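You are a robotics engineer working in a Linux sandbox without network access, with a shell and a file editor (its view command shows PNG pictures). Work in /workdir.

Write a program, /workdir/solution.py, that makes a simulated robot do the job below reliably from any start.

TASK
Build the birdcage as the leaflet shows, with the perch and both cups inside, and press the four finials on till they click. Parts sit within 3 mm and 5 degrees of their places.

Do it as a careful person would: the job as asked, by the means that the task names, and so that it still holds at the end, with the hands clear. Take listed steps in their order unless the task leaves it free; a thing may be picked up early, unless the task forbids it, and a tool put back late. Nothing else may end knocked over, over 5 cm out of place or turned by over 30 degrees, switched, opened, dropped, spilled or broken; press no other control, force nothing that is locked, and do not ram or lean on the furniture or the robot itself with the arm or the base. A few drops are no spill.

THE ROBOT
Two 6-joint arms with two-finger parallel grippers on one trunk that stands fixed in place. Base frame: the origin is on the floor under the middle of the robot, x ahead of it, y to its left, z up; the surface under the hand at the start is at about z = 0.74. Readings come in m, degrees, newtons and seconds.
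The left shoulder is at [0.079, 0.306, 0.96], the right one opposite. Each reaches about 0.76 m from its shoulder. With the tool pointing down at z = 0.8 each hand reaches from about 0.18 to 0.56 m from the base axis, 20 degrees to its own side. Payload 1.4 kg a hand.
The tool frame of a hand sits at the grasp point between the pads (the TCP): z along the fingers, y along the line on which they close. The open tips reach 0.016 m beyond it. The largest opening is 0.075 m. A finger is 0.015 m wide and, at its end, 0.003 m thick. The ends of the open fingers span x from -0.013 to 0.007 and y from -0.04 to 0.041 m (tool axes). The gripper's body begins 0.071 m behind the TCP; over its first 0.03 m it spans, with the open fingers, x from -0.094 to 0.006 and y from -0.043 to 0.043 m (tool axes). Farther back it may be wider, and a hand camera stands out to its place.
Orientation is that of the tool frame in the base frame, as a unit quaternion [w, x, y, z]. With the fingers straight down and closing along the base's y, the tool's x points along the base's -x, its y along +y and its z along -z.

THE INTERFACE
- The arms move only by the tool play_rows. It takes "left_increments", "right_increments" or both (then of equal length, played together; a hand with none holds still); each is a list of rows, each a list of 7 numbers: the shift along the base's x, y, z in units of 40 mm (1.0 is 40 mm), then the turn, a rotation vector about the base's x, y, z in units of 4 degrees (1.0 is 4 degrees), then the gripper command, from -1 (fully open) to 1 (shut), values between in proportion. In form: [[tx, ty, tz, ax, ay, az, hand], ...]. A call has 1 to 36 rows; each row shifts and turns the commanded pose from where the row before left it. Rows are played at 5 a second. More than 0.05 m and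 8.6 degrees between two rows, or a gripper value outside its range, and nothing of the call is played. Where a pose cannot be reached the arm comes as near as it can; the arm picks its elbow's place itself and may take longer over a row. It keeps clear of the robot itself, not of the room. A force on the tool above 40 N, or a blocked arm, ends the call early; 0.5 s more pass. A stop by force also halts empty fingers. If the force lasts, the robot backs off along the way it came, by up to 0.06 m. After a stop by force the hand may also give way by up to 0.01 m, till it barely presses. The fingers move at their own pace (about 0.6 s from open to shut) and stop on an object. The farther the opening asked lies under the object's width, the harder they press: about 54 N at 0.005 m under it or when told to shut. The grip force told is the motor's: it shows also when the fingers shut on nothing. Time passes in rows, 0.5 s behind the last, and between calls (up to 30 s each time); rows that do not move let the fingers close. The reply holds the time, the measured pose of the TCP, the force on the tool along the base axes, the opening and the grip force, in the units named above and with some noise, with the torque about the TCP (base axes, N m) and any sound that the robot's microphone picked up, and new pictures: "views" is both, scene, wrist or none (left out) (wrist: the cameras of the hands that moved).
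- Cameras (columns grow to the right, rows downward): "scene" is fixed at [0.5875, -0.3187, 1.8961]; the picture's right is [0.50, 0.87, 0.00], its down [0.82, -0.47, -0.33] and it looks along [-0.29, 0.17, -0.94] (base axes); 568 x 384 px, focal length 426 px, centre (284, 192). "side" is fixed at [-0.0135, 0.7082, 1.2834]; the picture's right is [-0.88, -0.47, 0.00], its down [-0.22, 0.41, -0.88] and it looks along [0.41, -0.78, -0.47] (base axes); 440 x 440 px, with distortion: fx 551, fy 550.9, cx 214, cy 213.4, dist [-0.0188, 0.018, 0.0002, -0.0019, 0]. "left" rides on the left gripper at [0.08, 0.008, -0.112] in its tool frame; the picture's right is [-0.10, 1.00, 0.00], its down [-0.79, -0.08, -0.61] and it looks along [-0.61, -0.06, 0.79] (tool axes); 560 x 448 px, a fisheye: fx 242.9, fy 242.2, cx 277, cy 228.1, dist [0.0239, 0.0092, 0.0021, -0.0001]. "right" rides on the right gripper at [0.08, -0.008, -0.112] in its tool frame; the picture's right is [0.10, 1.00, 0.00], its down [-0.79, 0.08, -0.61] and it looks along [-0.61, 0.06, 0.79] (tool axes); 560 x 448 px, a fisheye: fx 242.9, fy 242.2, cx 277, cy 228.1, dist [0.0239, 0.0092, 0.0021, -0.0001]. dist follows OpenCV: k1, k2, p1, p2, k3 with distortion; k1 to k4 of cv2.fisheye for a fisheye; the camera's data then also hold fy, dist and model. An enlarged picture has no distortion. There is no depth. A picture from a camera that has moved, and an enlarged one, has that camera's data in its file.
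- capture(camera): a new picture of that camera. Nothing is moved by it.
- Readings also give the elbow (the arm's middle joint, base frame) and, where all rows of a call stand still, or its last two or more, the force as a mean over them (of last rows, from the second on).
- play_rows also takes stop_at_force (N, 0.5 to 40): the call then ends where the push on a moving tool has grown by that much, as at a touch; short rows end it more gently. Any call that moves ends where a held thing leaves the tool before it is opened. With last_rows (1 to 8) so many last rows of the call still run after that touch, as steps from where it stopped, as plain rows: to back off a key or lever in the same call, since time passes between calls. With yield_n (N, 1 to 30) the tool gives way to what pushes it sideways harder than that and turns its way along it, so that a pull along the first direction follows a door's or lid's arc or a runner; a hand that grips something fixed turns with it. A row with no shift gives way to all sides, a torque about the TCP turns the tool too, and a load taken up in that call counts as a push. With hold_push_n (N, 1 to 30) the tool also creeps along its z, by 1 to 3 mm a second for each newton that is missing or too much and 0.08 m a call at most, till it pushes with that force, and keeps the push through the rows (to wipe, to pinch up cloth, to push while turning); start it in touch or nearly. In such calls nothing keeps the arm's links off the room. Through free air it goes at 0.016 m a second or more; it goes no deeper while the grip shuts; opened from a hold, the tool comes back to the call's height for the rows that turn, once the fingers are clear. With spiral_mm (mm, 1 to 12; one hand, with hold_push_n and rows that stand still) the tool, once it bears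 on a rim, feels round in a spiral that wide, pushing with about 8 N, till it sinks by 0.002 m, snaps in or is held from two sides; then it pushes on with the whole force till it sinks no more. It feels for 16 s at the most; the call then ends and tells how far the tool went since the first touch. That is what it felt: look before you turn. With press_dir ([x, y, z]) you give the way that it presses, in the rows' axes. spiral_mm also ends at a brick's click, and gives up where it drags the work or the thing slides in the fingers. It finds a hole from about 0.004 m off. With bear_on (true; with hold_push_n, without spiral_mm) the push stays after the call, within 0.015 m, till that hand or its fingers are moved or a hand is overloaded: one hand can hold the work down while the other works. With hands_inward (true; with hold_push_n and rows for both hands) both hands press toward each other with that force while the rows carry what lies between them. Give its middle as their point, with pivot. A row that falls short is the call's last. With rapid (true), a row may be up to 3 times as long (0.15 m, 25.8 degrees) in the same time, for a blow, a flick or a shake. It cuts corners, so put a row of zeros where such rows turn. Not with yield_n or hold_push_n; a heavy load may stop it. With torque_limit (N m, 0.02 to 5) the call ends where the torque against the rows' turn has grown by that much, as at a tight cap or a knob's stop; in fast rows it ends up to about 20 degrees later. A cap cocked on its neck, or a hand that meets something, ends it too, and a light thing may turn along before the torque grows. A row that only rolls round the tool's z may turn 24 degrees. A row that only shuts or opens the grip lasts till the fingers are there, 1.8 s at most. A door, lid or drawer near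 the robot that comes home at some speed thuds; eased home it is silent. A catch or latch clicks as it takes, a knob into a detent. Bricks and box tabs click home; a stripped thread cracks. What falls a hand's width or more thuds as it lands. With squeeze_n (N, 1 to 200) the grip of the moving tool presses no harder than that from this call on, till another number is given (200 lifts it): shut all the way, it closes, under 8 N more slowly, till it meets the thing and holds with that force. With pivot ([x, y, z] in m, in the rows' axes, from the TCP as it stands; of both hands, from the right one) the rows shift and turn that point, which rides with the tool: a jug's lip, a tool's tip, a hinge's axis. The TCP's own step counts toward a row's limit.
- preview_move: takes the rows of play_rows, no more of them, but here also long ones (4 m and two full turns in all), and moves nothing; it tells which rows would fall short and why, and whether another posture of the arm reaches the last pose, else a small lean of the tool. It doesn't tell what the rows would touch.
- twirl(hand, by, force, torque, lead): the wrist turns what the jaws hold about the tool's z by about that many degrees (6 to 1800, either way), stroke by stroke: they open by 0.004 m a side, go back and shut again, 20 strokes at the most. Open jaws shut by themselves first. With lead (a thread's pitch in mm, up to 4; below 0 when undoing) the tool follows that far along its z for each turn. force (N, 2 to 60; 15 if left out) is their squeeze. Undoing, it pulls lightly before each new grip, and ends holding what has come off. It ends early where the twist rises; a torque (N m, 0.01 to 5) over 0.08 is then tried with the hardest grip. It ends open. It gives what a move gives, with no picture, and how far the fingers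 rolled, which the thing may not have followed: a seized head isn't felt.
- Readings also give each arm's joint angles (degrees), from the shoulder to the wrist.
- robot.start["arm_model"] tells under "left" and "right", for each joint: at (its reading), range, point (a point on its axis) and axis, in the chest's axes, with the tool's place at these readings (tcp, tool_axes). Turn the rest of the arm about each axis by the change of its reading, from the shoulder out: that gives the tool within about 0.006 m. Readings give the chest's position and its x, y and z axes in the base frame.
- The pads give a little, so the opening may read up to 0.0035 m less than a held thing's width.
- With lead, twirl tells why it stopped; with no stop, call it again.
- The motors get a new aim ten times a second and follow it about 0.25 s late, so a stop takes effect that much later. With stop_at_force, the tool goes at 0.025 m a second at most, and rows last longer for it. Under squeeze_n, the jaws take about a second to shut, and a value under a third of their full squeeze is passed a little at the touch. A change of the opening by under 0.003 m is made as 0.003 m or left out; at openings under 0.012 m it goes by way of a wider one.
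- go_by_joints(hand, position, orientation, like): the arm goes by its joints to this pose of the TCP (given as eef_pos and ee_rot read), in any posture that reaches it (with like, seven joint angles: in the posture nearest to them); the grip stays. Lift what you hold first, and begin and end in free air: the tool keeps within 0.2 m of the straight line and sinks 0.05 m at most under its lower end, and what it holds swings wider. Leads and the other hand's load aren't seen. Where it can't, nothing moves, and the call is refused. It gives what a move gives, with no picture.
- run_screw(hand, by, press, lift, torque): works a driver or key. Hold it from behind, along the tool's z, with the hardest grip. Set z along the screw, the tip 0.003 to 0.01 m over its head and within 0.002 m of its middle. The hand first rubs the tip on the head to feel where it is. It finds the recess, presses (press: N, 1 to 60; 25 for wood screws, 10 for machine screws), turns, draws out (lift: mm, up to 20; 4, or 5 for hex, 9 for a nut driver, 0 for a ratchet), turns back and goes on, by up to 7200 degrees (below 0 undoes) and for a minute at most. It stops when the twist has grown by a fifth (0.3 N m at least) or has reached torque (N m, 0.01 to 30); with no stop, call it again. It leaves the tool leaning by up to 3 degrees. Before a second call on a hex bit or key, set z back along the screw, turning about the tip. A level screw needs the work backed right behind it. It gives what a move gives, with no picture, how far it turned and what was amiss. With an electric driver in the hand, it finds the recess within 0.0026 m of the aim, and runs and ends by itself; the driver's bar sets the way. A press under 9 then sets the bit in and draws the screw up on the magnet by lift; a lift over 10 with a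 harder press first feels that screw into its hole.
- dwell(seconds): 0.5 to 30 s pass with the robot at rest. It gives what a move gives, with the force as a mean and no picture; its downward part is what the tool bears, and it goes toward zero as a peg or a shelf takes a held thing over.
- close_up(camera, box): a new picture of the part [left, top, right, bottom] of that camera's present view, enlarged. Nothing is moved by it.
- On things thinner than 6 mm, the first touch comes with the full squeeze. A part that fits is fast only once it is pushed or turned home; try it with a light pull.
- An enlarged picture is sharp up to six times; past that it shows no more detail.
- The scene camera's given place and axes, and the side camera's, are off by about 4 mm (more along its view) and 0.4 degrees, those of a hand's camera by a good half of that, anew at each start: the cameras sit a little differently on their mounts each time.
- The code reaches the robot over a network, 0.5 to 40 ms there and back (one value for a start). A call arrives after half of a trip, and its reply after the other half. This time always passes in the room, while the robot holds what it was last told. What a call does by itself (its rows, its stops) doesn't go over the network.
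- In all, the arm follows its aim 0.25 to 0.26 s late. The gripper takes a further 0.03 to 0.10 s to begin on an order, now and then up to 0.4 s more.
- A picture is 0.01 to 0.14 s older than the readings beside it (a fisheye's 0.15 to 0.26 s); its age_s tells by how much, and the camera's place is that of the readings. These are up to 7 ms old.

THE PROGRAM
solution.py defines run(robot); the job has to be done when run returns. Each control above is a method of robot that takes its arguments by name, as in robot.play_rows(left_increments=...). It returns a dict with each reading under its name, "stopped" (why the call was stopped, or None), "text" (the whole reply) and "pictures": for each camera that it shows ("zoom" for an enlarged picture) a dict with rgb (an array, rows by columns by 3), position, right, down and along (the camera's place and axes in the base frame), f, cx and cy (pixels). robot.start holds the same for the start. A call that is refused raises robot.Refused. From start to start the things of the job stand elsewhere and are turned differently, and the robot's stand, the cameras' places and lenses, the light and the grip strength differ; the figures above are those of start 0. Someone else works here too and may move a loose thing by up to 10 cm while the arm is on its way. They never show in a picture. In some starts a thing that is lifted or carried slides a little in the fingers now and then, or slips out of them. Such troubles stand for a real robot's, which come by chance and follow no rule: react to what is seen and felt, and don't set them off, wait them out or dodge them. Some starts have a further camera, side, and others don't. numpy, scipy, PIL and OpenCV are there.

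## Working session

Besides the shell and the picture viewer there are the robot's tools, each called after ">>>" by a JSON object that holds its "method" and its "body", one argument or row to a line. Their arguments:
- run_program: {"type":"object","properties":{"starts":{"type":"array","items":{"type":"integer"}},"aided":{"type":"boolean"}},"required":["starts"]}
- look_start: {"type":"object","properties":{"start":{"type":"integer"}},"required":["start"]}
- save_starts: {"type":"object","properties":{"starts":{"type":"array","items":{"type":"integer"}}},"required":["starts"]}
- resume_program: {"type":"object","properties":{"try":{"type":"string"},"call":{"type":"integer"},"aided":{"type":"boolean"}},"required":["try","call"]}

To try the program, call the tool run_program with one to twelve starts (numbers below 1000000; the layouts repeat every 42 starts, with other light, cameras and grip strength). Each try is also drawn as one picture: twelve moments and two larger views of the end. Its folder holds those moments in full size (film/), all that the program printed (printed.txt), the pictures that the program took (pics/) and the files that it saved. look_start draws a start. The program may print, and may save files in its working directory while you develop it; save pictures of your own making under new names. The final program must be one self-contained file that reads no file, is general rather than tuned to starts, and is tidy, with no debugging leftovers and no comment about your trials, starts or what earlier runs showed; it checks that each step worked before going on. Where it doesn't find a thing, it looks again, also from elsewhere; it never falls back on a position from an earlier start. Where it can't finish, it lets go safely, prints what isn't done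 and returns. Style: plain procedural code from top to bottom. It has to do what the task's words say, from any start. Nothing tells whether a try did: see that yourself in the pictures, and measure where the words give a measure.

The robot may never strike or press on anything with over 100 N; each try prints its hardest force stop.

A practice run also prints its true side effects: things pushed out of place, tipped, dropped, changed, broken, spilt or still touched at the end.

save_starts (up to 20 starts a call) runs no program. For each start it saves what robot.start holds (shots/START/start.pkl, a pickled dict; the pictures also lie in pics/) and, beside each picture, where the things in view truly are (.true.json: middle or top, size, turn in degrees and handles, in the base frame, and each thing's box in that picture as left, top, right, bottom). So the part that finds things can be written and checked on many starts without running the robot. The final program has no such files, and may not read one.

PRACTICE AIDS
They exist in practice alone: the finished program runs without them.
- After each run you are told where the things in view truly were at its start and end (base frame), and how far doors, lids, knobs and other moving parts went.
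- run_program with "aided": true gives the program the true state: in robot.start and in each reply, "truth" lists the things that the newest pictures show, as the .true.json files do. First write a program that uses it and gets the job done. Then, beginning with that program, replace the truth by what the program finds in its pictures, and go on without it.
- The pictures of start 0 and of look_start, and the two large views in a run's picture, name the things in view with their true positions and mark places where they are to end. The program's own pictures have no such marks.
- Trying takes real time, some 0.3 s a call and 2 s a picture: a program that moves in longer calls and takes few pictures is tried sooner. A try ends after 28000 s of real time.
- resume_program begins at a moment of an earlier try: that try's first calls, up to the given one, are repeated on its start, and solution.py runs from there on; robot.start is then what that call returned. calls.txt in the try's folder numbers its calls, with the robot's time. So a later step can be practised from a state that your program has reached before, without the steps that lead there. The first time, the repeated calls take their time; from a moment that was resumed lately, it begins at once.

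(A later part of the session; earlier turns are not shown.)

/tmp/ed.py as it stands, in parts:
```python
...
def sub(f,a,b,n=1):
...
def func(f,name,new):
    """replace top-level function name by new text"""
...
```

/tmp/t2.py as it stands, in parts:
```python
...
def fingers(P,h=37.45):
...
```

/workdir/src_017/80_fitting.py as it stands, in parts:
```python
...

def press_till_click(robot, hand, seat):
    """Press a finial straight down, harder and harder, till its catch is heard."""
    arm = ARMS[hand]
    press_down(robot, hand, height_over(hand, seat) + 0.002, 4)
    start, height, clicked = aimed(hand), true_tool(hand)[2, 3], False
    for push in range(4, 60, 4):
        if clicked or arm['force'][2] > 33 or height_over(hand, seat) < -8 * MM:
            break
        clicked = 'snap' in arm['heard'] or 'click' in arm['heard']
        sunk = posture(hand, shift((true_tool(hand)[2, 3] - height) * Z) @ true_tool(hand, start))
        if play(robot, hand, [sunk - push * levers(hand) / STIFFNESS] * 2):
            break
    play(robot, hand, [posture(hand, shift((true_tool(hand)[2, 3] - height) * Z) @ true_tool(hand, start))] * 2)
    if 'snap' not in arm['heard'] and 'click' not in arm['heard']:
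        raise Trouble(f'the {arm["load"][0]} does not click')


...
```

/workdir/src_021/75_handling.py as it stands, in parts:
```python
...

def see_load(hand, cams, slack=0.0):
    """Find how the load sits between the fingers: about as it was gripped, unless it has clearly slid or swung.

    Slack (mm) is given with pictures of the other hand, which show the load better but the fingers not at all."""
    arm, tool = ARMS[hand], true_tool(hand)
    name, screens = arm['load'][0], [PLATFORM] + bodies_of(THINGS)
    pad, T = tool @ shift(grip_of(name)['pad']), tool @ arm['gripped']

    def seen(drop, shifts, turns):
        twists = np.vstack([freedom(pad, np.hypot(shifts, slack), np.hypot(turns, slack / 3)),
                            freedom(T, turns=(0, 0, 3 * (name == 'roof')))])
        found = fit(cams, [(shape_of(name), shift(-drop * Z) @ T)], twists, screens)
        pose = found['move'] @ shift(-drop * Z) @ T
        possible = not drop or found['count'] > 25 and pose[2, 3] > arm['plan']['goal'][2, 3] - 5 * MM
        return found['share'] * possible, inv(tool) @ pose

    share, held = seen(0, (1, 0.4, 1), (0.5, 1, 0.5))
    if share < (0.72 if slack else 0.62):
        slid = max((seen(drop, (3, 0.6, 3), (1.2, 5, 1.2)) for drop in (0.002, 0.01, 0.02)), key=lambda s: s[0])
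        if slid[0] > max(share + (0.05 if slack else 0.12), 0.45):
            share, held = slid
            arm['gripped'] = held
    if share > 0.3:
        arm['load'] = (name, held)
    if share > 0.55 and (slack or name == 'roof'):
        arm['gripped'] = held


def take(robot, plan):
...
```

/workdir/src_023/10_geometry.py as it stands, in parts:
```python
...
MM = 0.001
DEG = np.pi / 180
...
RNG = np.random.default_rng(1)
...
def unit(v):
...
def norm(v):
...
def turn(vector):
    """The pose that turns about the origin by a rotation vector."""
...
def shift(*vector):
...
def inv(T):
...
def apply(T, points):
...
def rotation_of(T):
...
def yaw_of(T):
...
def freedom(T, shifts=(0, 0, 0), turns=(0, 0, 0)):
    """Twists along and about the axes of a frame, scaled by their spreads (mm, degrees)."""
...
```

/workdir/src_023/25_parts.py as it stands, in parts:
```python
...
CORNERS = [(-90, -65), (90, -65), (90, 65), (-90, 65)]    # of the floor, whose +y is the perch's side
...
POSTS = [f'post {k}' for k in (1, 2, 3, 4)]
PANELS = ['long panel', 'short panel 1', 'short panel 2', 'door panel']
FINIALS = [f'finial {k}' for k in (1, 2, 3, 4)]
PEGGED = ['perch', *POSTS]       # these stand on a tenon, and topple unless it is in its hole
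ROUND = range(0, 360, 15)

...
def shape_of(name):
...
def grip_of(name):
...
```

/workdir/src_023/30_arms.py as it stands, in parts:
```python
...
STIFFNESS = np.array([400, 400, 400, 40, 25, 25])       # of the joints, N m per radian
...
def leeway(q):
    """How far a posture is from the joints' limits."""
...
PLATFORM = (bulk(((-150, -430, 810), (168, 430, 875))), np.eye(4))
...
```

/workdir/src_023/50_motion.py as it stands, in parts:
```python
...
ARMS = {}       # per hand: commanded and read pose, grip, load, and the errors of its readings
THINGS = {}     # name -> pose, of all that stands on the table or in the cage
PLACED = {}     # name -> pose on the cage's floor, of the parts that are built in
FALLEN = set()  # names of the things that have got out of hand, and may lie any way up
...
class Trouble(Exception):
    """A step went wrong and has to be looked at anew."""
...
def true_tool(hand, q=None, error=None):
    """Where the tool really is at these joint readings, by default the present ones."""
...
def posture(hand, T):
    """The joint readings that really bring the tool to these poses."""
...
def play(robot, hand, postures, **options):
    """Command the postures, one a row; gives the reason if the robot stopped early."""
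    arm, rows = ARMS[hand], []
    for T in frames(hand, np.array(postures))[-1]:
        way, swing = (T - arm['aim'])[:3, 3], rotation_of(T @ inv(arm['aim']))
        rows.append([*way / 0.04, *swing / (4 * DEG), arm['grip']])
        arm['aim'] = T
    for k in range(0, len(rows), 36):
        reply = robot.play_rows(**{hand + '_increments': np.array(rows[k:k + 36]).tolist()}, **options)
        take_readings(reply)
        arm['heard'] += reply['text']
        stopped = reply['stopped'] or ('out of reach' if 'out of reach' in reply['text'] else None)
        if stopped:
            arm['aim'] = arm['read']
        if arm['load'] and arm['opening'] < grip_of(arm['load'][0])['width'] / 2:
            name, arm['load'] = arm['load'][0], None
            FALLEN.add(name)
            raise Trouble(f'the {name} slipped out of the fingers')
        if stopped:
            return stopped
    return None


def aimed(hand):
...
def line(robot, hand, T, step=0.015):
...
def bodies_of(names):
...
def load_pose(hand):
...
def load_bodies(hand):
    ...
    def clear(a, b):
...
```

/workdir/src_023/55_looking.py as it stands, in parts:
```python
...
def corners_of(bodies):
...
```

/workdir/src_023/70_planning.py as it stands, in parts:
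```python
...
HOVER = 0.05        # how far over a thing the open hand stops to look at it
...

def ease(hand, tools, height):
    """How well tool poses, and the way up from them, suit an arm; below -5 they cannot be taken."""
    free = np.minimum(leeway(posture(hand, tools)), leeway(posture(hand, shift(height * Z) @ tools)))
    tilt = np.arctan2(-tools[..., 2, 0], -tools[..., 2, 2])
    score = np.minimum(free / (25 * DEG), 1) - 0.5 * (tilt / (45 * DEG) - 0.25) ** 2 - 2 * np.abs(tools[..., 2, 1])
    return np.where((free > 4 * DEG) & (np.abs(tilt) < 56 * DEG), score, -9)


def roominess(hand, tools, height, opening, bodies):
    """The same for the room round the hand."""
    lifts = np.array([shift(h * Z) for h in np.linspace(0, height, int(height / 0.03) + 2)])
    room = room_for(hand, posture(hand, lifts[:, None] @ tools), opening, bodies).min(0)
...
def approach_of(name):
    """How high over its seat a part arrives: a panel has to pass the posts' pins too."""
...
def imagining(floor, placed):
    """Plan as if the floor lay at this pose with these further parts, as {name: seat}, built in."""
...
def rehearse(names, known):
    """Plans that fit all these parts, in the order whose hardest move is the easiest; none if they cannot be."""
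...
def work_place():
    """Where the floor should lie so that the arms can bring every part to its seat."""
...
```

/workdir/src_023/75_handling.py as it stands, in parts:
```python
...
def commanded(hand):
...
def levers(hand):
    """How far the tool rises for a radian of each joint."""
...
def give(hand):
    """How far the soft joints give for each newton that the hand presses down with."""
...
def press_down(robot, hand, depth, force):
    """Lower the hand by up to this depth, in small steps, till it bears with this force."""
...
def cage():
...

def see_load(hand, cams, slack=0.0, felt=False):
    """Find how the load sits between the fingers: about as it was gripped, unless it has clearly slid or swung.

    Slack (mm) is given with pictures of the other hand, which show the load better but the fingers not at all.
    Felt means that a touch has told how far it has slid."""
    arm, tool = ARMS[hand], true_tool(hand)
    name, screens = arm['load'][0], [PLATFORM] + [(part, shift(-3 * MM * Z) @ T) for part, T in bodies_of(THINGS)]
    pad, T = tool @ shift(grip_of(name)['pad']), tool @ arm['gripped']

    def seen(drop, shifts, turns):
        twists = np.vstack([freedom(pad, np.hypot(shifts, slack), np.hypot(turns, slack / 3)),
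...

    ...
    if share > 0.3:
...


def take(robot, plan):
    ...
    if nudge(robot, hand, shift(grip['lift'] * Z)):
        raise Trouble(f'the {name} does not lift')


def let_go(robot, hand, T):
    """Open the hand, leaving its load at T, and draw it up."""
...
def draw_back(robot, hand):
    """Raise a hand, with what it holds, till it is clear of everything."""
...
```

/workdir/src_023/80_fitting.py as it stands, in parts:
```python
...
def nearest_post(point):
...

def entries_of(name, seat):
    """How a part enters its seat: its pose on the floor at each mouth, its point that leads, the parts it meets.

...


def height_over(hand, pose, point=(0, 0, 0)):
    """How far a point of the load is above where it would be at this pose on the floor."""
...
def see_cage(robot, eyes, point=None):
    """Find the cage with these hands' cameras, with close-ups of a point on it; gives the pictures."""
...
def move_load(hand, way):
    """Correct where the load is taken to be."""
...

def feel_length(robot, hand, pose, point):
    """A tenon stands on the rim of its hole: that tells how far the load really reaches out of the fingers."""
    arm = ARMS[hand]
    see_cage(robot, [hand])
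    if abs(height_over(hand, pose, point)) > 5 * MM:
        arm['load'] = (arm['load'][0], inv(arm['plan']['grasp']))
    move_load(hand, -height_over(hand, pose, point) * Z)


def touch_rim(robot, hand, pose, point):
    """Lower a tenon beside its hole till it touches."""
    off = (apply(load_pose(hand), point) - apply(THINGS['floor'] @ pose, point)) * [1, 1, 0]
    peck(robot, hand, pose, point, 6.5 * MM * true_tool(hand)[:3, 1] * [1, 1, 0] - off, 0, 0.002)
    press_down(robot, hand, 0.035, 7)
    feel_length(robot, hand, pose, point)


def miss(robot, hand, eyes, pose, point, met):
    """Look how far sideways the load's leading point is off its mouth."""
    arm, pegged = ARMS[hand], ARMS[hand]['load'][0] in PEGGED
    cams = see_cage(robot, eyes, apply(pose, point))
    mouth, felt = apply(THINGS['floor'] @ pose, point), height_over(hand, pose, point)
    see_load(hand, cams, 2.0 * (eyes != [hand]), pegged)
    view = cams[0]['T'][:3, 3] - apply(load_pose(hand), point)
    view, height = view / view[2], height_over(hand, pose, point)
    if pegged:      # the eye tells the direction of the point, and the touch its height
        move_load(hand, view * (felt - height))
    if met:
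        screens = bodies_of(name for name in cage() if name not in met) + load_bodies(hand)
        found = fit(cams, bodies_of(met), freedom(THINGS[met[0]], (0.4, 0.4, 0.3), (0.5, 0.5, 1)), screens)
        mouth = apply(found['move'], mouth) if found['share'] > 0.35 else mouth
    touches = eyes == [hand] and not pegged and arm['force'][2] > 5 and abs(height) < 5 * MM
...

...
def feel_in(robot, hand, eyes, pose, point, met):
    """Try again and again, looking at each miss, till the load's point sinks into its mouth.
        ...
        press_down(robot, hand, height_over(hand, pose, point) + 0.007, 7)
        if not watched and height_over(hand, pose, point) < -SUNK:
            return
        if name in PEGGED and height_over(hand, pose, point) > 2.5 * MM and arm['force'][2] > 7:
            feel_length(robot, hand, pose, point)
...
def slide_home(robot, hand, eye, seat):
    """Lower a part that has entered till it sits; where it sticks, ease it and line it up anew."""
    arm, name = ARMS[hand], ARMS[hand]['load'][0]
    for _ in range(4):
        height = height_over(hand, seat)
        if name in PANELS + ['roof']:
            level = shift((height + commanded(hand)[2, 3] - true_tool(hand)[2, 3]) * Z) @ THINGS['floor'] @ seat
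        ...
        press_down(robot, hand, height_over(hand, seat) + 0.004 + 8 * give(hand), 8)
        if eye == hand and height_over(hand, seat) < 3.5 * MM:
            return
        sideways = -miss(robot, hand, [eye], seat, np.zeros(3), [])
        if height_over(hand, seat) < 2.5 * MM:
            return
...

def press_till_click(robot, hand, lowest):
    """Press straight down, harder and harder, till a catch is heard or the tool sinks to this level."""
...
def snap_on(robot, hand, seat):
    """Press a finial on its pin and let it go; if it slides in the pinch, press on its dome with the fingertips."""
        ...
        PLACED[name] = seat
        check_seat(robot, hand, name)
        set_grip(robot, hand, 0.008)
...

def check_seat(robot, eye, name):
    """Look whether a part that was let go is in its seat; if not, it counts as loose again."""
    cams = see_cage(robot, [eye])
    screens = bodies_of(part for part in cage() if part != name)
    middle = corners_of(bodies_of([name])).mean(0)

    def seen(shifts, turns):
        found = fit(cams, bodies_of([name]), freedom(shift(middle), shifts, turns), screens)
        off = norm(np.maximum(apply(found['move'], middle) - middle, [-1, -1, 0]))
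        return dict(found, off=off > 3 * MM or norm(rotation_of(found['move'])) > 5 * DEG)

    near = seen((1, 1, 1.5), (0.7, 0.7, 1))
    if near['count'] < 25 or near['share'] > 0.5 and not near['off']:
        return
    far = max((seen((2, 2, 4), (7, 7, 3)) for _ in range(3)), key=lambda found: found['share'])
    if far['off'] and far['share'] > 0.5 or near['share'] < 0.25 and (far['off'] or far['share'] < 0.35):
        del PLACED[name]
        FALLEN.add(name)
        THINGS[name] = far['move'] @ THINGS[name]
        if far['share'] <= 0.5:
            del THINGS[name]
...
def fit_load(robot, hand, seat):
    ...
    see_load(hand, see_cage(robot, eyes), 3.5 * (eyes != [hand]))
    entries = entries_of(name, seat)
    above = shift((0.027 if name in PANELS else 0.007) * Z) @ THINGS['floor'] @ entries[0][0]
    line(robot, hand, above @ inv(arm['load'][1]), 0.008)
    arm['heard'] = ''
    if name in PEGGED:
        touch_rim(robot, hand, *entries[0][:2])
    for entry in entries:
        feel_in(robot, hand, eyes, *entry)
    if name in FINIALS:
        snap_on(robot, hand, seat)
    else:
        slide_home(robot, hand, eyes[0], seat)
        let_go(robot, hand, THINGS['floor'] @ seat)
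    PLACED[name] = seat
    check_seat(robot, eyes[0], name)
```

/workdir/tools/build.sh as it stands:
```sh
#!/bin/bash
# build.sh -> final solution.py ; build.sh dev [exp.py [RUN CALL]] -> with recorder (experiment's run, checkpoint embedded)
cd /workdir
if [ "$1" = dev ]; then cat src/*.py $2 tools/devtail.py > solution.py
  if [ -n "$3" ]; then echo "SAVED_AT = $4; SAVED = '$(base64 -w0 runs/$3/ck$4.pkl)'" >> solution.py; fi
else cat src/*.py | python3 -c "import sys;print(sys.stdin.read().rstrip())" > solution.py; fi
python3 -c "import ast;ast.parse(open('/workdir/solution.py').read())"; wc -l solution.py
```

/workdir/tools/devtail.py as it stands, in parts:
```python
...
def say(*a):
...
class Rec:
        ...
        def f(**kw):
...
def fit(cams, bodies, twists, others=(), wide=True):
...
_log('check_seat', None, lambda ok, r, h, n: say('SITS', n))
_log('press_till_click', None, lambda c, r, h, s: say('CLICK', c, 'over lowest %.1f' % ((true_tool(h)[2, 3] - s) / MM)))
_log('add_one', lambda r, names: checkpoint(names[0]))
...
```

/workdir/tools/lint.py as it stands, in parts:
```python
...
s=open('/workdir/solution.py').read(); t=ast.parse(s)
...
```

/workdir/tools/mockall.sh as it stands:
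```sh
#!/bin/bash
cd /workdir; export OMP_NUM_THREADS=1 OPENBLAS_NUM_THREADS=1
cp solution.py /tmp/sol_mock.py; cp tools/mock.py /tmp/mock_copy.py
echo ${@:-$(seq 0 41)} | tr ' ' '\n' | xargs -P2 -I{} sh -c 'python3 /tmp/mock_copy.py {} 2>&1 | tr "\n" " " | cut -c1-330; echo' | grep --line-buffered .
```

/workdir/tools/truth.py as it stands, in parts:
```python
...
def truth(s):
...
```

```bash
cd /workdir; cat tools/ed.py; python3 - <<'E'
exec(open('/workdir/tools/ed.py').read())
func('ease','''def ease(hand, tools, height):
    """How well tool poses, and the way up from them, suit an arm; below -5 they cannot be taken.

    An arm that is nearly stretched out has little reach in hand, and wobbles."""
    low, high = posture(hand, tools), posture(hand, shift(height * Z) @ tools)
    free, elbow = np.minimum(leeway(low), leeway(high)), np.minimum(low[..., 2], high[..., 2])
    tilt = np.arctan2(-tools[..., 2, 0], -tools[..., 2, 2])
    score = np.minimum(free / (25 * DEG), 1) - 0.5 * (tilt / (45 * DEG) - 0.25) ** 2 - 2 * np.abs(tools[..., 2, 1])
    score -= (np.clip(62 * DEG - elbow, 0, 1) / (20 * DEG)) ** 2
    return np.where((free > 4 * DEG) & (elbow > 35 * DEG) & (np.abs(tilt) < 56 * DEG), score, -9)
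''')
sub('''    arm, rows = ARMS[hand], []
    for T in frames''','''    arm, rows = ARMS[hand], []
    if leeway(np.array(postures)).min() < min(leeway(aimed(hand)), 0) - DEG:
        raise Trouble(f'the {hand} arm cannot reach so far')
    for T in frames''')
func('entries_of','''def entries_of(name, seat, sense=1):
    """How a part enters its seat: its pose on the floor at each mouth, its point that leads, the parts it meets.

    A part with several mouths to find is held at a slant, in either sense, so that it finds them one by one."""
    depth = grip_of(name)['depth']
    if name in PANELS:
        half = shape_of(name)['blocks'][0, 1, 0]
        corners, slant, inset = np.array([half * X, -half * X]), 0.009 / (2 * half) * Y, 0.8 * MM
    elif name == 'roof':
        corners, slant, inset = np.c_[sorted(CORNERS), np.zeros(4)] * MM, 2 * DEG * X - 2.9 * DEG * Y, 0
    else:
        lead = -depth * Z * (name in PEGGED)
        return [(shift(depth * Z) @ seat, lead, [nearest_post(seat[:3, 3]), 'roof'] if name in FINIALS else [])]
    return [(seat @ shift(depth * Z + corner - inset * unit(corner)) @ turn(sense * slant) @ shift(-corner), corner,
             [nearest_post(apply(seat, corner))]) for corner in sense * corners]
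''')
E
```

```text
import sys
def sub(f,a,b,n=1):
    f='/workdir/'+f; s=open(f).read()
    assert s.count(a)>=1,(f,a)
    assert n!=1 or s.count(a)==1,('multiple',f,a)
    open(f,'w').write(s.replace(a,b))
def func(f,name,new):
    """replace top-level function name by new text"""
    import re
    f='/workdir/'+f; s=open(f).read()
    m=re.search(r'^def %s\(.*?(?=^\S|\Z)'%name,s[:],re.S|re.M); a=m.start()
    m2=re.compile(r'^(?=\S)',re.M).search(s,a+1); b=m2.start() if m2 else len(s)
    open(f,'w').write(s[:a]+(new.strip('\n')+'\n\n\n' if new.strip() else '')+s[b:])Traceback (most recent call last):
  File "<stdin>", line 2, in <module>
TypeError: func() missing 1 required positional argument: 'new'
```

```bash
cd /workdir; grep -c "WATCH False" runs/0*/dev.txt | grep -v ":0"; python3 - <<'E'
exec(open('/workdir/tools/ed.py').read())
P,M,H,F='src/70_planning.py','src/50_motion.py','src/75_handling.py','src/80_fitting.py'
func(P,'ease','''def ease(hand, tools, height):
    """How well tool poses, and the way up from them, suit an arm; below -5 they cannot be taken.

    An arm that is nearly stretched out has little reach in hand, and wobbles."""
    low, high = posture(hand, tools), posture(hand, shift(height * Z) @ tools)
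    free, elbow = np.minimum(leeway(low), leeway(high)), np.minimum(low[..., 2], high[..., 2])
    tilt = np.arctan2(-tools[..., 2, 0], -tools[..., 2, 2])
    score = np.minimum(free / (25 * DEG), 1) - 0.5 * (tilt / (45 * DEG) - 0.25) ** 2 - 2 * np.abs(tools[..., 2, 1])
    score -= (np.clip(62 * DEG - elbow, 0, 1) / (25 * DEG)) ** 2
    return np.where((free > 4 * DEG) & (elbow > 35 * DEG) & (np.abs(tilt) < 56 * DEG), score, -9)
''')
sub(M,'''    arm, rows = ARMS[hand], []
    for T in frames''','''    arm, rows = ARMS[hand], []
    if leeway(np.array(postures)).min() < min(leeway(aimed(hand)), 0) - DEG:
        raise Trouble(f'the {hand} arm cannot reach so far')
    for T in frames''')
func(F,'entries_of','''def entries_of(name, seat, sense=1):
    """How a part enters its seat: its pose on the floor at each mouth, its point that leads, the parts it meets.

    A part with several mouths to find is held at a slant, in either sense, so that it finds them one by one."""
    depth = grip_of(name)['depth']
    if name in PANELS:
        half = shape_of(name)['blocks'][0, 1, 0]
        corners, slant, inset = np.array([half * X, -half * X]), 0.009 / (2 * half) * Y, 0.8 * MM
    elif name == 'roof':
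        corners, slant, inset = np.c_[sorted(CORNERS), np.zeros(4)] * MM, 2 * DEG * X - 2.9 * DEG * Y, 0
    else:
        lead = -depth * Z * (name in ['perch', *POSTS])
        return [(shift(depth * Z) @ seat, lead, [nearest_post(seat[:3, 3]), 'roof'] if name in FINIALS else [])]
    return [(seat @ shift(depth * Z + corner - inset * unit(corner)) @ turn(sense * slant) @ shift(-corner), corner,
             [nearest_post(apply(seat, corner))]) for corner in sense * corners]
''')
sub('src/25_parts.py',"PEGGED = ['perch', *POSTS]       # these stand on a tenon, and topple unless it is in its hole\n","")
func(H,'see_load','''def see_load(hand, cams, slack=0.0):
    """Find how the load sits between the fingers: about as it was gripped, unless it has clearly slid or swung.

    Slack (mm) is given with pictures of the other hand. Only those show how far it has slid down."""
    arm, tool = ARMS[hand], true_tool(hand)
    name, screens = arm['load'][0], [PLATFORM] + [(part, shift(-3 * MM * Z) @ T) for part, T in bodies_of(THINGS)]
    pad, T = tool @ shift(grip_of(name)['pad']), tool @ arm['gripped']

    def seen(drop, shifts, turns):
        twists = np.vstack([freedom(pad, np.hypot(shifts, slack), np.hypot(turns, slack / 3)),
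                            freedom(T, turns=(0, 0, 3 * (name == 'roof')))])
        found = fit(cams, [(shape_of(name), shift(-drop * Z) @ T)], twists, screens)
        pose = found['move'] @ shift(-drop * Z) @ T
        possible = not drop or found['count'] > 25 and pose[2, 3] > arm['plan']['goal'][2, 3] - 5 * MM
        return found['share'] * possible, inv(tool) @ pose

    share, held = seen(0, (1, 0.4, 1), (0.5, 1, 0.5))
    if share < (0.72 if slack else 0.62):
        drops, shifts = ((0.002, 0.01, 0.02), (3, 0.6, 3)) if slack else ((0, 0), (1.6, 0.6, 1))
        slid = max((seen(drop, shifts, (1.2, 5, 1.2)) for drop in drops), key=lambda s: s[0])
        if slid[0] > max(share + (0.05 if slack else 0.12), 0.45):
            share, held = slid
            arm['gripped'] = held
    if share > 0.3:
        arm['load'] = (name, held)
    if share > 0.55 and (slack or name == 'roof'):
        arm['gripped'] = held
''')
sub(H,'''        raise Trouble(f'the {name} does not lift')
''','''        raise Trouble(f'the {name} does not lift')
    if name in FALLEN:
        draw_back(robot, hand)
''')
func(F,'feel_length','''def feel_length(robot, hand, pose, point):
    """The load stands on the rim of its mouth: that tells how far it really reaches out of the fingers."""
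    arm = ARMS[hand]
    see_cage(robot, [hand])
    if abs(height_over(hand, pose, point)) > 5 * MM:
        arm['load'] = (arm['load'][0], inv(arm['plan']['grasp']))
    if height_over(hand, pose, point) < -6 * MM:
        raise Trouble(f'the {arm["load"][0]} does not touch where it should')
    move_load(hand, -height_over(hand, pose, point) * Z)
''')
func(F,'touch_rim','''def touch_rim(robot, hand, pose, point):
    """Lower the load a little beside its mouth till it touches."""
    beside = RNG.choice((-6.5, 6.5)) * MM * true_tool(hand)[:3, 1] * [1, 1, 0]
    line(robot, hand, shift(beside + 0.022 * Z) @ THINGS['floor'] @ pose @ inv(ARMS[hand]['load'][1]), 0.008)
    press_down(robot, hand, 0.03 + 7 * give(hand), 7)
    feel_length(robot, hand, pose, point)
''')
func(F,'miss','''def miss(robot, hand, eyes, pose, point, met):
    """Look how far sideways the load's leading point is off its mouth."""
    cams = see_cage(robot, eyes, apply(pose, point))
    mouth, felt = apply(THINGS['floor'] @ pose, point), height_over(hand, pose, point)
    see_load(hand, cams, 2.0 * (eyes != [hand]))
    if eyes == [hand]:      # its own eye tells the direction of the point, and the touch has told its height
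        view = cams[0]['T'][:3, 3] - apply(load_pose(hand), point)
        move_load(hand, view / view[2] * (felt - height_over(hand, pose, point)))
    if met:
        screens = bodies_of(name for name in cage() if name not in met) + load_bodies(hand)
        found = fit(cams, bodies_of(met), freedom(THINGS[met[0]], (0.4, 0.4, 0.3), (0.5, 0.5, 1)), screens)
        mouth = apply(found['move'], mouth) if found['share'] > 0.35 else mouth
    return (apply(load_pose(hand), point) - mouth) * [1, 1, 0]
''')
sub(F,"if name in PEGGED and height_over","if not watched and height_over")
sub(F,'''    for _ in range(4):
        height = height_over(hand, seat)
''','''    near_enough = (6 if name in PANELS else 3) * MM
    for _ in range(4):
        height = height_over(hand, seat)
''')
sub(F,"if eye == hand and height_over(hand, seat) < 3.5 * MM:","if name != 'roof' and height_over(hand, seat) < near_enough:")
sub(F,"if height_over(hand, seat) < 2.5 * MM:","if height_over(hand, seat) < near_enough:")
func(F,'press_till_click','''def press_till_click(robot, hand, seat):
    """Press a finial straight down on its pin, harder and harder, till its catch is heard."""
    arm, lowest = ARMS[hand], true_tool(hand)[2, 3] - height_over(hand, seat) - 0.002
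    press_down(robot, hand, true_tool(hand)[2, 3] - lowest, 4)
    start, height, clicked = commanded(hand), true_tool(hand)[2, 3], False
    for push in range(4, 60, 4):
        if clicked or arm['force'][2] > 33 or true_tool(hand)[2, 3] < lowest - 8 * give(hand):
            break
        clicked = 'snap' in arm['heard']
        sunk = posture(hand, shift((true_tool(hand)[2, 3] - height) * Z) @ start)
        if play(robot, hand, [sunk - push * levers(hand) / STIFFNESS] * 2):
            break
    play(robot, hand, [posture(hand, shift((true_tool(hand)[2, 3] - height) * Z) @ start)] * 2)
    if 'snap' not in arm['heard']:
        raise Trouble(f'the {arm["load"][0]} does not click')
''')
func(F,'snap_on','')
func(F,'check_seat','''def check_seat(robot, eye, name):
    """Look whether a part that was let go is in its seat; if not, it counts as loose again."""
    cams = see_cage(robot, [eye])
    screens = bodies_of(part for part in cage() if part != name)
    middle = corners_of(bodies_of([name])).mean(0)
    near = fit(cams, bodies_of([name]), freedom(shift(middle), (1, 1, 1.5), (0.7, 0.7, 1)), screens)
    if near['count'] < 25 or near['share'] > 0.5:
        return
    wide = freedom(shift(middle), (2, 2, 4), (7, 7, 3))
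    far = max((fit(cams, bodies_of([name]), wide, screens) for _ in range(3)), key=lambda found: found['share'])
    way = np.maximum(apply(far['move'], middle) - middle, [-1, -1, 0])      # it cannot have sunk
    off = norm(way) > 6 * MM or norm(rotation_of(far['move'])) > 5 * DEG
    if off and far['share'] > max(near['share'] + 0.2, 0.5) or near['share'] < 0.25 and (off or far['share'] < 0.35):
        del PLACED[name]
        FALLEN.add(name)
        THINGS[name] = far['move'] @ THINGS[name]
        if far['share'] <= 0.5:
            del THINGS[name]
        raise Trouble(f'the {name} does not sit right')
''')
sub(F,'''    entries = entries_of(name, seat)
    above = shift((0.027 if name in PANELS else 0.007) * Z) @ THINGS['floor'] @ entries[0][0]
    line(robot, hand, above @ inv(arm['load'][1]), 0.008)
    arm['heard'] = ''
    if name in PEGGED:
        touch_rim(robot, hand, *entries[0][:2])
    for entry in entries:
        feel_in(robot, hand, eyes, *entry)
    if name in FINIALS:
        snap_on(robot, hand, seat)
    else:
        slide_home(robot, hand, eyes[0], seat)
        let_go(robot, hand, THINGS['floor'] @ seat)
''','''    above = shift((0.027 if name in PANELS else 0.007) * Z) @ THINGS['floor']
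    entries = max((entries_of(name, seat, sense) for sense in (1, -1)),
                  key=lambda entries: leeway(posture(hand, above @ entries[0][0] @ inv(arm['load'][1]))))
    if eyes == [hand]:
        touch_rim(robot, hand, *entries[0][:2])
    else:
        line(robot, hand, above @ entries[0][0] @ inv(arm['load'][1]), 0.008)
    arm['heard'] = ''
    for entry in entries:
        feel_in(robot, hand, eyes, *entry)
    if name in FINIALS:
        press_till_click(robot, hand, seat)
    else:
        slide_home(robot, hand, eyes[0], seat)
    let_go(robot, hand, THINGS['floor'] @ seat)
''')
sub('tools/devtail.py',"say('CLICK', c, 'over lowest %.1f' % ((true_tool(h)[2, 3] - s) / MM))","say('CLICK True', 'height %.1f' % (height_over(h, s) / MM))")
E
tools/build.sh; python3 tools/lint.py
cat > tools/wp.py <<'E'
"""work place + rehearsal from recorded arm errors"""
exec(open('/workdir/tools/dev.py').read())
for r in sys.argv[1:]:
    c=min(int(f.split('ck')[-1][:-4]) for f in glob.glob(r+'/ck*.pkl'))
    for k,v in pickle.load(open(r+'/ck%d.pkl'%c,'rb')).items():
        if k in globals(): globals()[k].clear(); (globals()[k].update if isinstance(v,(dict,set)) else globals()[k].extend)(v)
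    t=time.time(); floor=work_place(); placed={}; out=[]
    for step in (['perch'], POSTS, PANELS[:3], ['door panel'], ['roof']):
        with imagining(floor, placed): plans=rehearse(step,{})
        placed.update({p['name']:inv(floor)@p['goal'] for p in plans})
        for p in plans:
            q=posture(p['hand'],np.array([shift(approach_of(p['name'])*Z)@p['goal']@p['grasp'],shift(HOVER*Z)@THINGS[p['name']]@p['grasp']]))
            if p['score']<3.3 or q[:,2].min()<55*DEG: out.append('%s/%s %.1f J3 %.0f,%.0f'%(p['name'][:3],p['hand'][0],p['score'],q[1,2]/DEG,q[0,2]/DEG))
    print(r[5:],(floor[:2,3]*1000).round(),round(yaw_of(floor)/DEG),'%.0fs'%(time.time()-t),'; '.join(out),flush=True)
E
export OMP_NUM_THREADS=1; (python3 tools/wp.py runs/023_* runs/017_* > /tmp/a.txt &  python3 tools/wp.py runs/022_start{97,102} runs/019_* > /tmp/b.txt; wait); cat /tmp/a.txt /tmp/b.txt
```

```text
2073 solution.py
unused top: ['run']
triple blanks 0 ends ' PLACED))\n    withdraw(robot)\n'
023_start103 [320. -40.] 0 37s pos/l 3.3 J3 80,77; pos/l 2.9 J3 81,56; sho/l 2.5 J3 126,52; doo/r 3.5 J3 50,94
023_start105 [320.  60.] 0 29s 
022_start97 [320. -60.] 0 27s 
022_start102 [300. 100.] 90 19s doo/l 3.3 J3 96,82
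019_start2 [300. 100.] -90 26s lon/l 3.3 J3 94,76
019_start20 [300.  40.] 90 25s sho/l 3.3 J3 109,67
019_start3 [ 320. -100.] 0 40s pos/l 2.5 J3 65,50; sho/l 2.8 J3 116,54
019_start36 [320.  40.] 0 34s sho/l 3.1 J3 131,59; doo/l 3.3 J3 124,68Traceback (most recent call last):
  File "/workdir/tools/wp.py", line 7, in <module>
    t=time.time(); floor=work_place(); placed={}; out=[]
                         ~~~~~~~~~~^^
  File "/workdir/src/70_planning.py", line 175, in work_place
    raise Trouble('there is no place to build the cage')
Trouble: there is no place to build the cage
```

```bash
cd /workdir; python3 - <<'E'
exec(open('/workdir/tools/ed.py').read())
sub('src/70_planning.py',"(free > 4 * DEG) & (elbow > 35 * DEG) & (","(free > 4 * DEG) & (")
E
export OMP_NUM_THREADS=1; (python3 tools/wp.py runs/023_start{98,99} runs/022_start{98,99} > /tmp/a.txt &  python3 tools/wp.py runs/017_* > /tmp/b.txt; wait); cat /tmp/a.txt /tmp/b.txt; python3 - <<'E'
import sys
sys.path.insert(0,'/workdir/tools')
from truth import truth
import collections
d=collections.defaultdict(list)
for n in range(42):
    t=[x for x in truth(n) if x['name']=='door panel'][0]
    d[tuple(round(v,3) for v in t['centre'][:2])].append(n)
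for k in sorted(d): print(k,d[k])
E
```

```text
023_start98 [ 320. -100.] 0 38s pos/l 3.2 J3 87,53; pos/l 0.9 J3 77,35; sho/r 3.0 J3 54,73
023_start99 [300.  80.] -90 23s 
022_start98 [ 320. -100.] 180 38s pos/l 3.2 J3 88,53; pos/l 0.8 J3 77,34; sho/r 3.0 J3 55,73
022_start99 [300.  80.] -90 23s 
017_start11 [320. -20.] 0 28s 
017_start20 [320. 120.] 105 20s sho/l 3.3 J3 109,77
017_start3 [ 320. -100.] 0 48s pos/l 2.4 J3 65,49; sho/l 2.8 J3 116,53
017_start4 [ 320. -100.] 180 53s pos/l 1.8 J3 80,41; sho/r 3.0 J3 55,73
(0.405, 0.021) [9, 41]
(0.405, 0.071) [0, 13, 24, 33, 37]
(0.405, 0.121) [1, 7, 11, 16, 23]
(0.405, 0.171) [10, 26, 31, 36]
(0.405, 0.221) [6, 21]
(0.455, 0.021) [4, 14]
(0.455, 0.071) [5, 8, 19]
(0.455, 0.171) [29, 38]
(0.455, 0.221) [22, 32]
(0.505, 0.021) [3]
(0.505, 0.071) [28, 30, 34, 35]
(0.505, 0.121) [18, 40]
(0.505, 0.171) [2, 12, 17, 20, 25, 27, 39]
(0.505, 0.221) [15]
```

```bash
cd /workdir; tools/build.sh dev ""; timeout 570 tools/mockall.sh 14 19 28 30 34 35 9 41 5 8 33 37 18 40
```

```text
2196 solution.py
start 19: clock 756.2999999999964 calls 724 cpu 52 takes 23 [320. -60. 740.]/0 
start 14: clock 737.0999999999965 calls 688 cpu 66 takes 21 [ 320. -100.  740.]/0 post 2:2.4 
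start 28: clock 802.0999999999959 calls 754 cpu 38 takes 25 [300.  60. 740.]/90 
start 30: clock 785.5999999999958 calls 722 cpu 36 takes 22 [300. 100. 740.]/-90 
start 34: clock 775.8999999999959 calls 726 cpu 38 takes 23 [300. 100. 740.]/-90 
start 35: clock 799.599999999996 calls 757 cpu 43 takes 25 [300. 100. 740.]/-90 
start 9: clock 803.7999999999961 calls 725 cpu 83 takes 23 [ 320. -100.  740.]/180 floor:2.2 post 4:2.4 
start 41: clock 800.3999999999963 calls 744 cpu 84 takes 24 [ 320. -100.  740.]/0 post 4:2.4 
start 5: clock 768.7999999999963 calls 723 cpu 54 takes 23 [320. -60. 740.]/0 
start 8: clock 787.8999999999961 calls 743 cpu 54 takes 24 [320. -60. 740.]/0 
start 33: clock 725.4999999999968 calls 690 cpu 43 takes 21 [320. -60. 740.]/0 
start 37: clock 764.5999999999964 calls 721 cpu 47 takes 23 [320. -60. 740.]/0 
start 18: clock 782.9999999999959 calls 740 cpu 39 takes 24 [300.  80. 740.]/90 
start 40: clock 770.7999999999961 calls 688 cpu 34 takes 22 [340.  -0. 740.]/0 
```

```bash
cd /workdir; cp -r src src_024
```

```text
(no output)
```

>>> {"method": "run_program", "body": {
  "starts": [99,103,106,107]
}}

```text
start 99: the program ran to its end; ended at 1260 s after 1005 calls; force stops 0; side effects: none; picture: runs/024_start99/film.png
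truly, at the start (base frame, m): cage floor middle [0.507, 0.073, 0.752], turned -84.0 degrees; grooved post middle [0.487, 0.471, 0.829], turned -90.0 degrees; grooved post middle [0.543, 0.471, 0.829], turned -90.0 degrees; grooved post middle [0.487, 0.419, 0.829], turned -90.0 degrees; grooved post middle [0.543, 0.419, 0.829], turned -90.0 degrees; perch middle [0.4, 0.435, 0.787], turned -90.0 degrees; seed cup middle [0.325, 0.082, 0.756], turned -144.0 degrees; water cup middle [0.431, -0.209, 0.756], turned 170.0 degrees; short panel middle [0.505, 0.359, 0.81], turned 0.0 degrees; short panel middle [0.505, 0.313, 0.81], turned 0.0 degrees; long plain panel middle [0.505, 0.267, 0.81], turned 0.0 degrees; door panel middle [0.505, 0.221, 0.81], turned 0.0 degrees; cage roof middle [0.536, -0.424, 0.78], turned 65.0 degrees; finial middle [0.382, 0.212, 0.749], turned 103.0 degrees; finial middle [0.347, -0.032, 0.749], turned -105.0 degrees; finial middle [0.366, 0.028, 0.749], turned 173.0 degrees
truly, at the end (base frame, m): cage floor middle [0.305, 0.083, 0.752], turned -90.0 degrees; grooved post middle [0.37, -0.008, 0.831], turned 90.0 degrees; grooved post middle [0.37, 0.173, 0.831], turned 180.0 degrees; grooved post middle [0.24, -0.007, 0.831], turned 0.0 degrees; grooved post middle [0.24, 0.173, 0.831], turned -90.0 degrees; perch middle [0.323, 0.082, 0.789], turned 90.0 degrees; seed cup middle [0.277, 0.133, 0.772], turned -88.0 degrees; water cup middle [0.277, 0.033, 0.772], turned -116.0 degrees; short panel middle [0.306, -0.007, 0.828], turned 0.0 degrees; short panel middle [0.305, 0.173, 0.828], turned 0.0 degrees; long plain panel middle [0.37, 0.082, 0.828], turned -90.0 degrees; door panel middle [0.24, 0.083, 0.828], turned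 -90.0 degrees; cage roof middle [0.305, 0.083, 0.935], turned 90.0 degrees; finial middle [0.37, 0.172, 0.915], turned 23.0 degrees; finial middle [0.24, 0.173, 0.915], turned 110.0 degrees; finial middle [0.37, -0.008, 0.915], turned -180.0 degrees
clock 1260.2 calls 1005 cpu 225

start 103: the program ran to its end; ended at 1087 s after 893 calls; force stops 0; side effects: none; picture: runs/024_start103/film.png
truly, at the start (base frame, m): cage floor middle [0.408, -0.111, 0.752], turned -81.0 degrees; grooved post middle [0.437, 0.321, 0.829], turned -90.0 degrees; grooved post middle [0.493, 0.321, 0.829], turned -90.0 degrees; grooved post middle [0.437, 0.269, 0.829], turned -90.0 degrees; grooved post middle [0.493, 0.269, 0.829], turned -90.0 degrees; perch middle [0.35, 0.285, 0.787], turned -90.0 degrees; seed cup middle [0.563, -0.347, 0.756], turned 177.0 degrees; water cup middle [0.381, -0.338, 0.756], turned -91.0 degrees; short panel middle [0.455, 0.209, 0.81], turned 0.0 degrees; short panel middle [0.455, 0.163, 0.81], turned 0.0 degrees; long plain panel middle [0.455, 0.117, 0.81], turned 0.0 degrees; door panel middle [0.455, 0.071, 0.81], turned 0.0 degrees; cage roof middle [0.457, -0.56, 0.78], turned 110.0 degrees; finial middle [0.277, -0.071, 0.749], turned -8.0 degrees; finial middle [0.279, -0.392, 0.749], turned -141.0 degrees; finial middle [0.546, -0.026, 0.749], turned 117.0 degrees
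truly, at the end (base frame, m): cage floor middle [0.328, -0.046, 0.752], turned 0.0 degrees; grooved post middle [0.418, -0.112, 0.831], turned 90.0 degrees; grooved post middle [0.239, 0.02, 0.831], turned -91.0 degrees; grooved post middle [0.237, -0.111, 0.831], turned -1.0 degrees; grooved post middle [0.419, 0.018, 0.831], turned 180.0 degrees; perch middle [0.328, -0.028, 0.789], turned 180.0 degrees; seed cup middle [0.277, -0.074, 0.772], turned -63.0 degrees; water cup middle [0.378, -0.075, 0.772], turned -45.0 degrees; short panel middle [0.418, -0.048, 0.828], turned -91.0 degrees; short panel middle [0.238, -0.046, 0.828], turned -91.0 degrees; long plain panel middle [0.329, 0.019, 0.828], turned -1.0 degrees; door panel middle [0.328, -0.111, 0.828], turned -1.0 degrees; cage roof middle [0.328, -0.046, 0.935], turned 179.0 degrees; finial middle [0.239, 0.02, 0.915], turned -46.0 degrees; finial middle [0.418, -0.112, 0.915], turned -16.0 degrees; finial middle [0.237, -0.111, 0.915], turned -41.0 degrees
clock 1087.2 calls 893 cpu 186

start 106: the program ran to its end; ended at 1156 s after 894 calls; force stops 0; side effects: none; picture: runs/024_start106/film.png
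truly, at the start (base frame, m): cage floor middle [0.319, 0.073, 0.752], turned 177.0 degrees; grooved post middle [0.437, 0.471, 0.829], turned -90.0 degrees; grooved post middle [0.493, 0.471, 0.829], turned -90.0 degrees; grooved post middle [0.437, 0.419, 0.829], turned -90.0 degrees; grooved post middle [0.493, 0.419, 0.829], turned -90.0 degrees; perch middle [0.35, 0.435, 0.787], turned -90.0 degrees; seed cup middle [0.502, 0.009, 0.756], turned -175.0 degrees; water cup middle [0.215, -0.146, 0.756], turned 75.0 degrees; short panel middle [0.455, 0.359, 0.81], turned 0.0 degrees; short panel middle [0.455, 0.313, 0.81], turned 0.0 degrees; long plain panel middle [0.455, 0.267, 0.81], turned 0.0 degrees; door panel middle [0.455, 0.221, 0.81], turned 0.0 degrees; cage roof middle [0.412, -0.363, 0.78], turned 134.0 degrees; finial middle [0.342, -0.092, 0.749], turned -159.0 degrees; finial middle [0.282, -0.107, 0.749], turned -65.0 degrees; finial middle [0.462, -0.047, 0.749], turned 179.0 degrees
truly, at the end (base frame, m): cage floor middle [0.331, 0.063, 0.752], turned 90.0 degrees; grooved post middle [0.396, -0.027, 0.831], turned 90.0 degrees; grooved post middle [0.266, 0.153, 0.831], turned -90.0 degrees; grooved post middle [0.265, -0.027, 0.831], turned 0.0 degrees; grooved post middle [0.396, 0.153, 0.831], turned 180.0 degrees; perch middle [0.313, 0.063, 0.789], turned 90.0 degrees; seed cup middle [0.359, 0.012, 0.772], turned -88.0 degrees; water cup middle [0.359, 0.113, 0.772], turned -90.0 degrees; short panel middle [0.331, 0.153, 0.828], turned 0.0 degrees; short panel middle [0.331, -0.027, 0.828], turned 0.0 degrees; long plain panel middle [0.266, 0.063, 0.828], turned -90.0 degrees; door panel middle [0.396, 0.063, 0.828],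 turned -90.0 degrees; cage roof middle [0.331, 0.063, 0.935], turned -90.0 degrees; finial middle [0.266, 0.153, 0.915], turned 175.0 degrees; finial middle [0.396, 0.153, 0.915], turned 26.0 degrees; finial middle [0.265, -0.027, 0.915], turned -96.0 degrees
clock 1156.5 calls 894 cpu 218

start 107: the program ran to its end; ended at 1212 s after 954 calls; force stops 0; side effects: none; picture: runs/024_start107/film.png
truly, at the start (base frame, m): cage floor middle [0.382, -0.165, 0.752], turned -87.0 degrees; grooved post middle [0.387, 0.371, 0.829], turned -90.0 degrees; grooved post middle [0.443, 0.371, 0.829], turned -90.0 degrees; grooved post middle [0.387, 0.319, 0.829], turned -90.0 degrees; grooved post middle [0.443, 0.319, 0.829], turned -90.0 degrees; perch middle [0.3, 0.335, 0.787], turned -90.0 degrees; seed cup middle [0.337, 0.05, 0.756], turned -41.0 degrees; water cup middle [0.491, -0.013, 0.756], turned -5.0 degrees; short panel middle [0.405, 0.259, 0.81], turned 0.0 degrees; short panel middle [0.405, 0.213, 0.81], turned 0.0 degrees; long plain panel middle [0.405, 0.167, 0.81], turned 0.0 degrees; door panel middle [0.405, 0.121, 0.81], turned 0.0 degrees; cage roof middle [0.504, -0.448, 0.78], turned -59.0 degrees; finial middle [0.553, -0.05, 0.749], turned 117.0 degrees; finial middle [0.185, -0.286, 0.749], turned -176.0 degrees; finial middle [0.55, -0.145, 0.749], turned -70.0 degrees
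truly, at the end (base frame, m): cage floor middle [0.328, -0.026, 0.752], turned 0.0 degrees; grooved post middle [0.418, -0.091, 0.831], turned 90.0 degrees; grooved post middle [0.238, 0.039, 0.831], turned -90.0 degrees; grooved post middle [0.238, -0.091, 0.831], turned 0.0 degrees; grooved post middle [0.418, 0.039, 0.831], turned -180.0 degrees; perch middle [0.328, -0.008, 0.789], turned 180.0 degrees; seed cup middle [0.278, -0.054, 0.772], turned -98.0 degrees; water cup middle [0.378, -0.055, 0.772], turned -51.0 degrees; short panel middle [0.239, -0.026, 0.828], turned -90.0 degrees; short panel middle [0.418, -0.025, 0.828], turned -90.0 degrees; long plain panel middle [0.329, 0.039, 0.828], turned 0.0 degrees; door panel middle [0.328, -0.091, 0.828], turned 0.0 degrees; cage roof middle [0.329, -0.026, 0.935], turned 0.0 degrees; finial middle [0.238, 0.039, 0.915], turned -89.0 degrees; finial middle [0.148, -0.224, 0.749], turned -63.0 degrees; finial middle [0.238, -0.091, 0.915], turned -140.0 degrees
Given up: the finial 4 does not lie as it seemed. Not fitted: finial 4
clock 1211.5 calls 954 cpu 240
```

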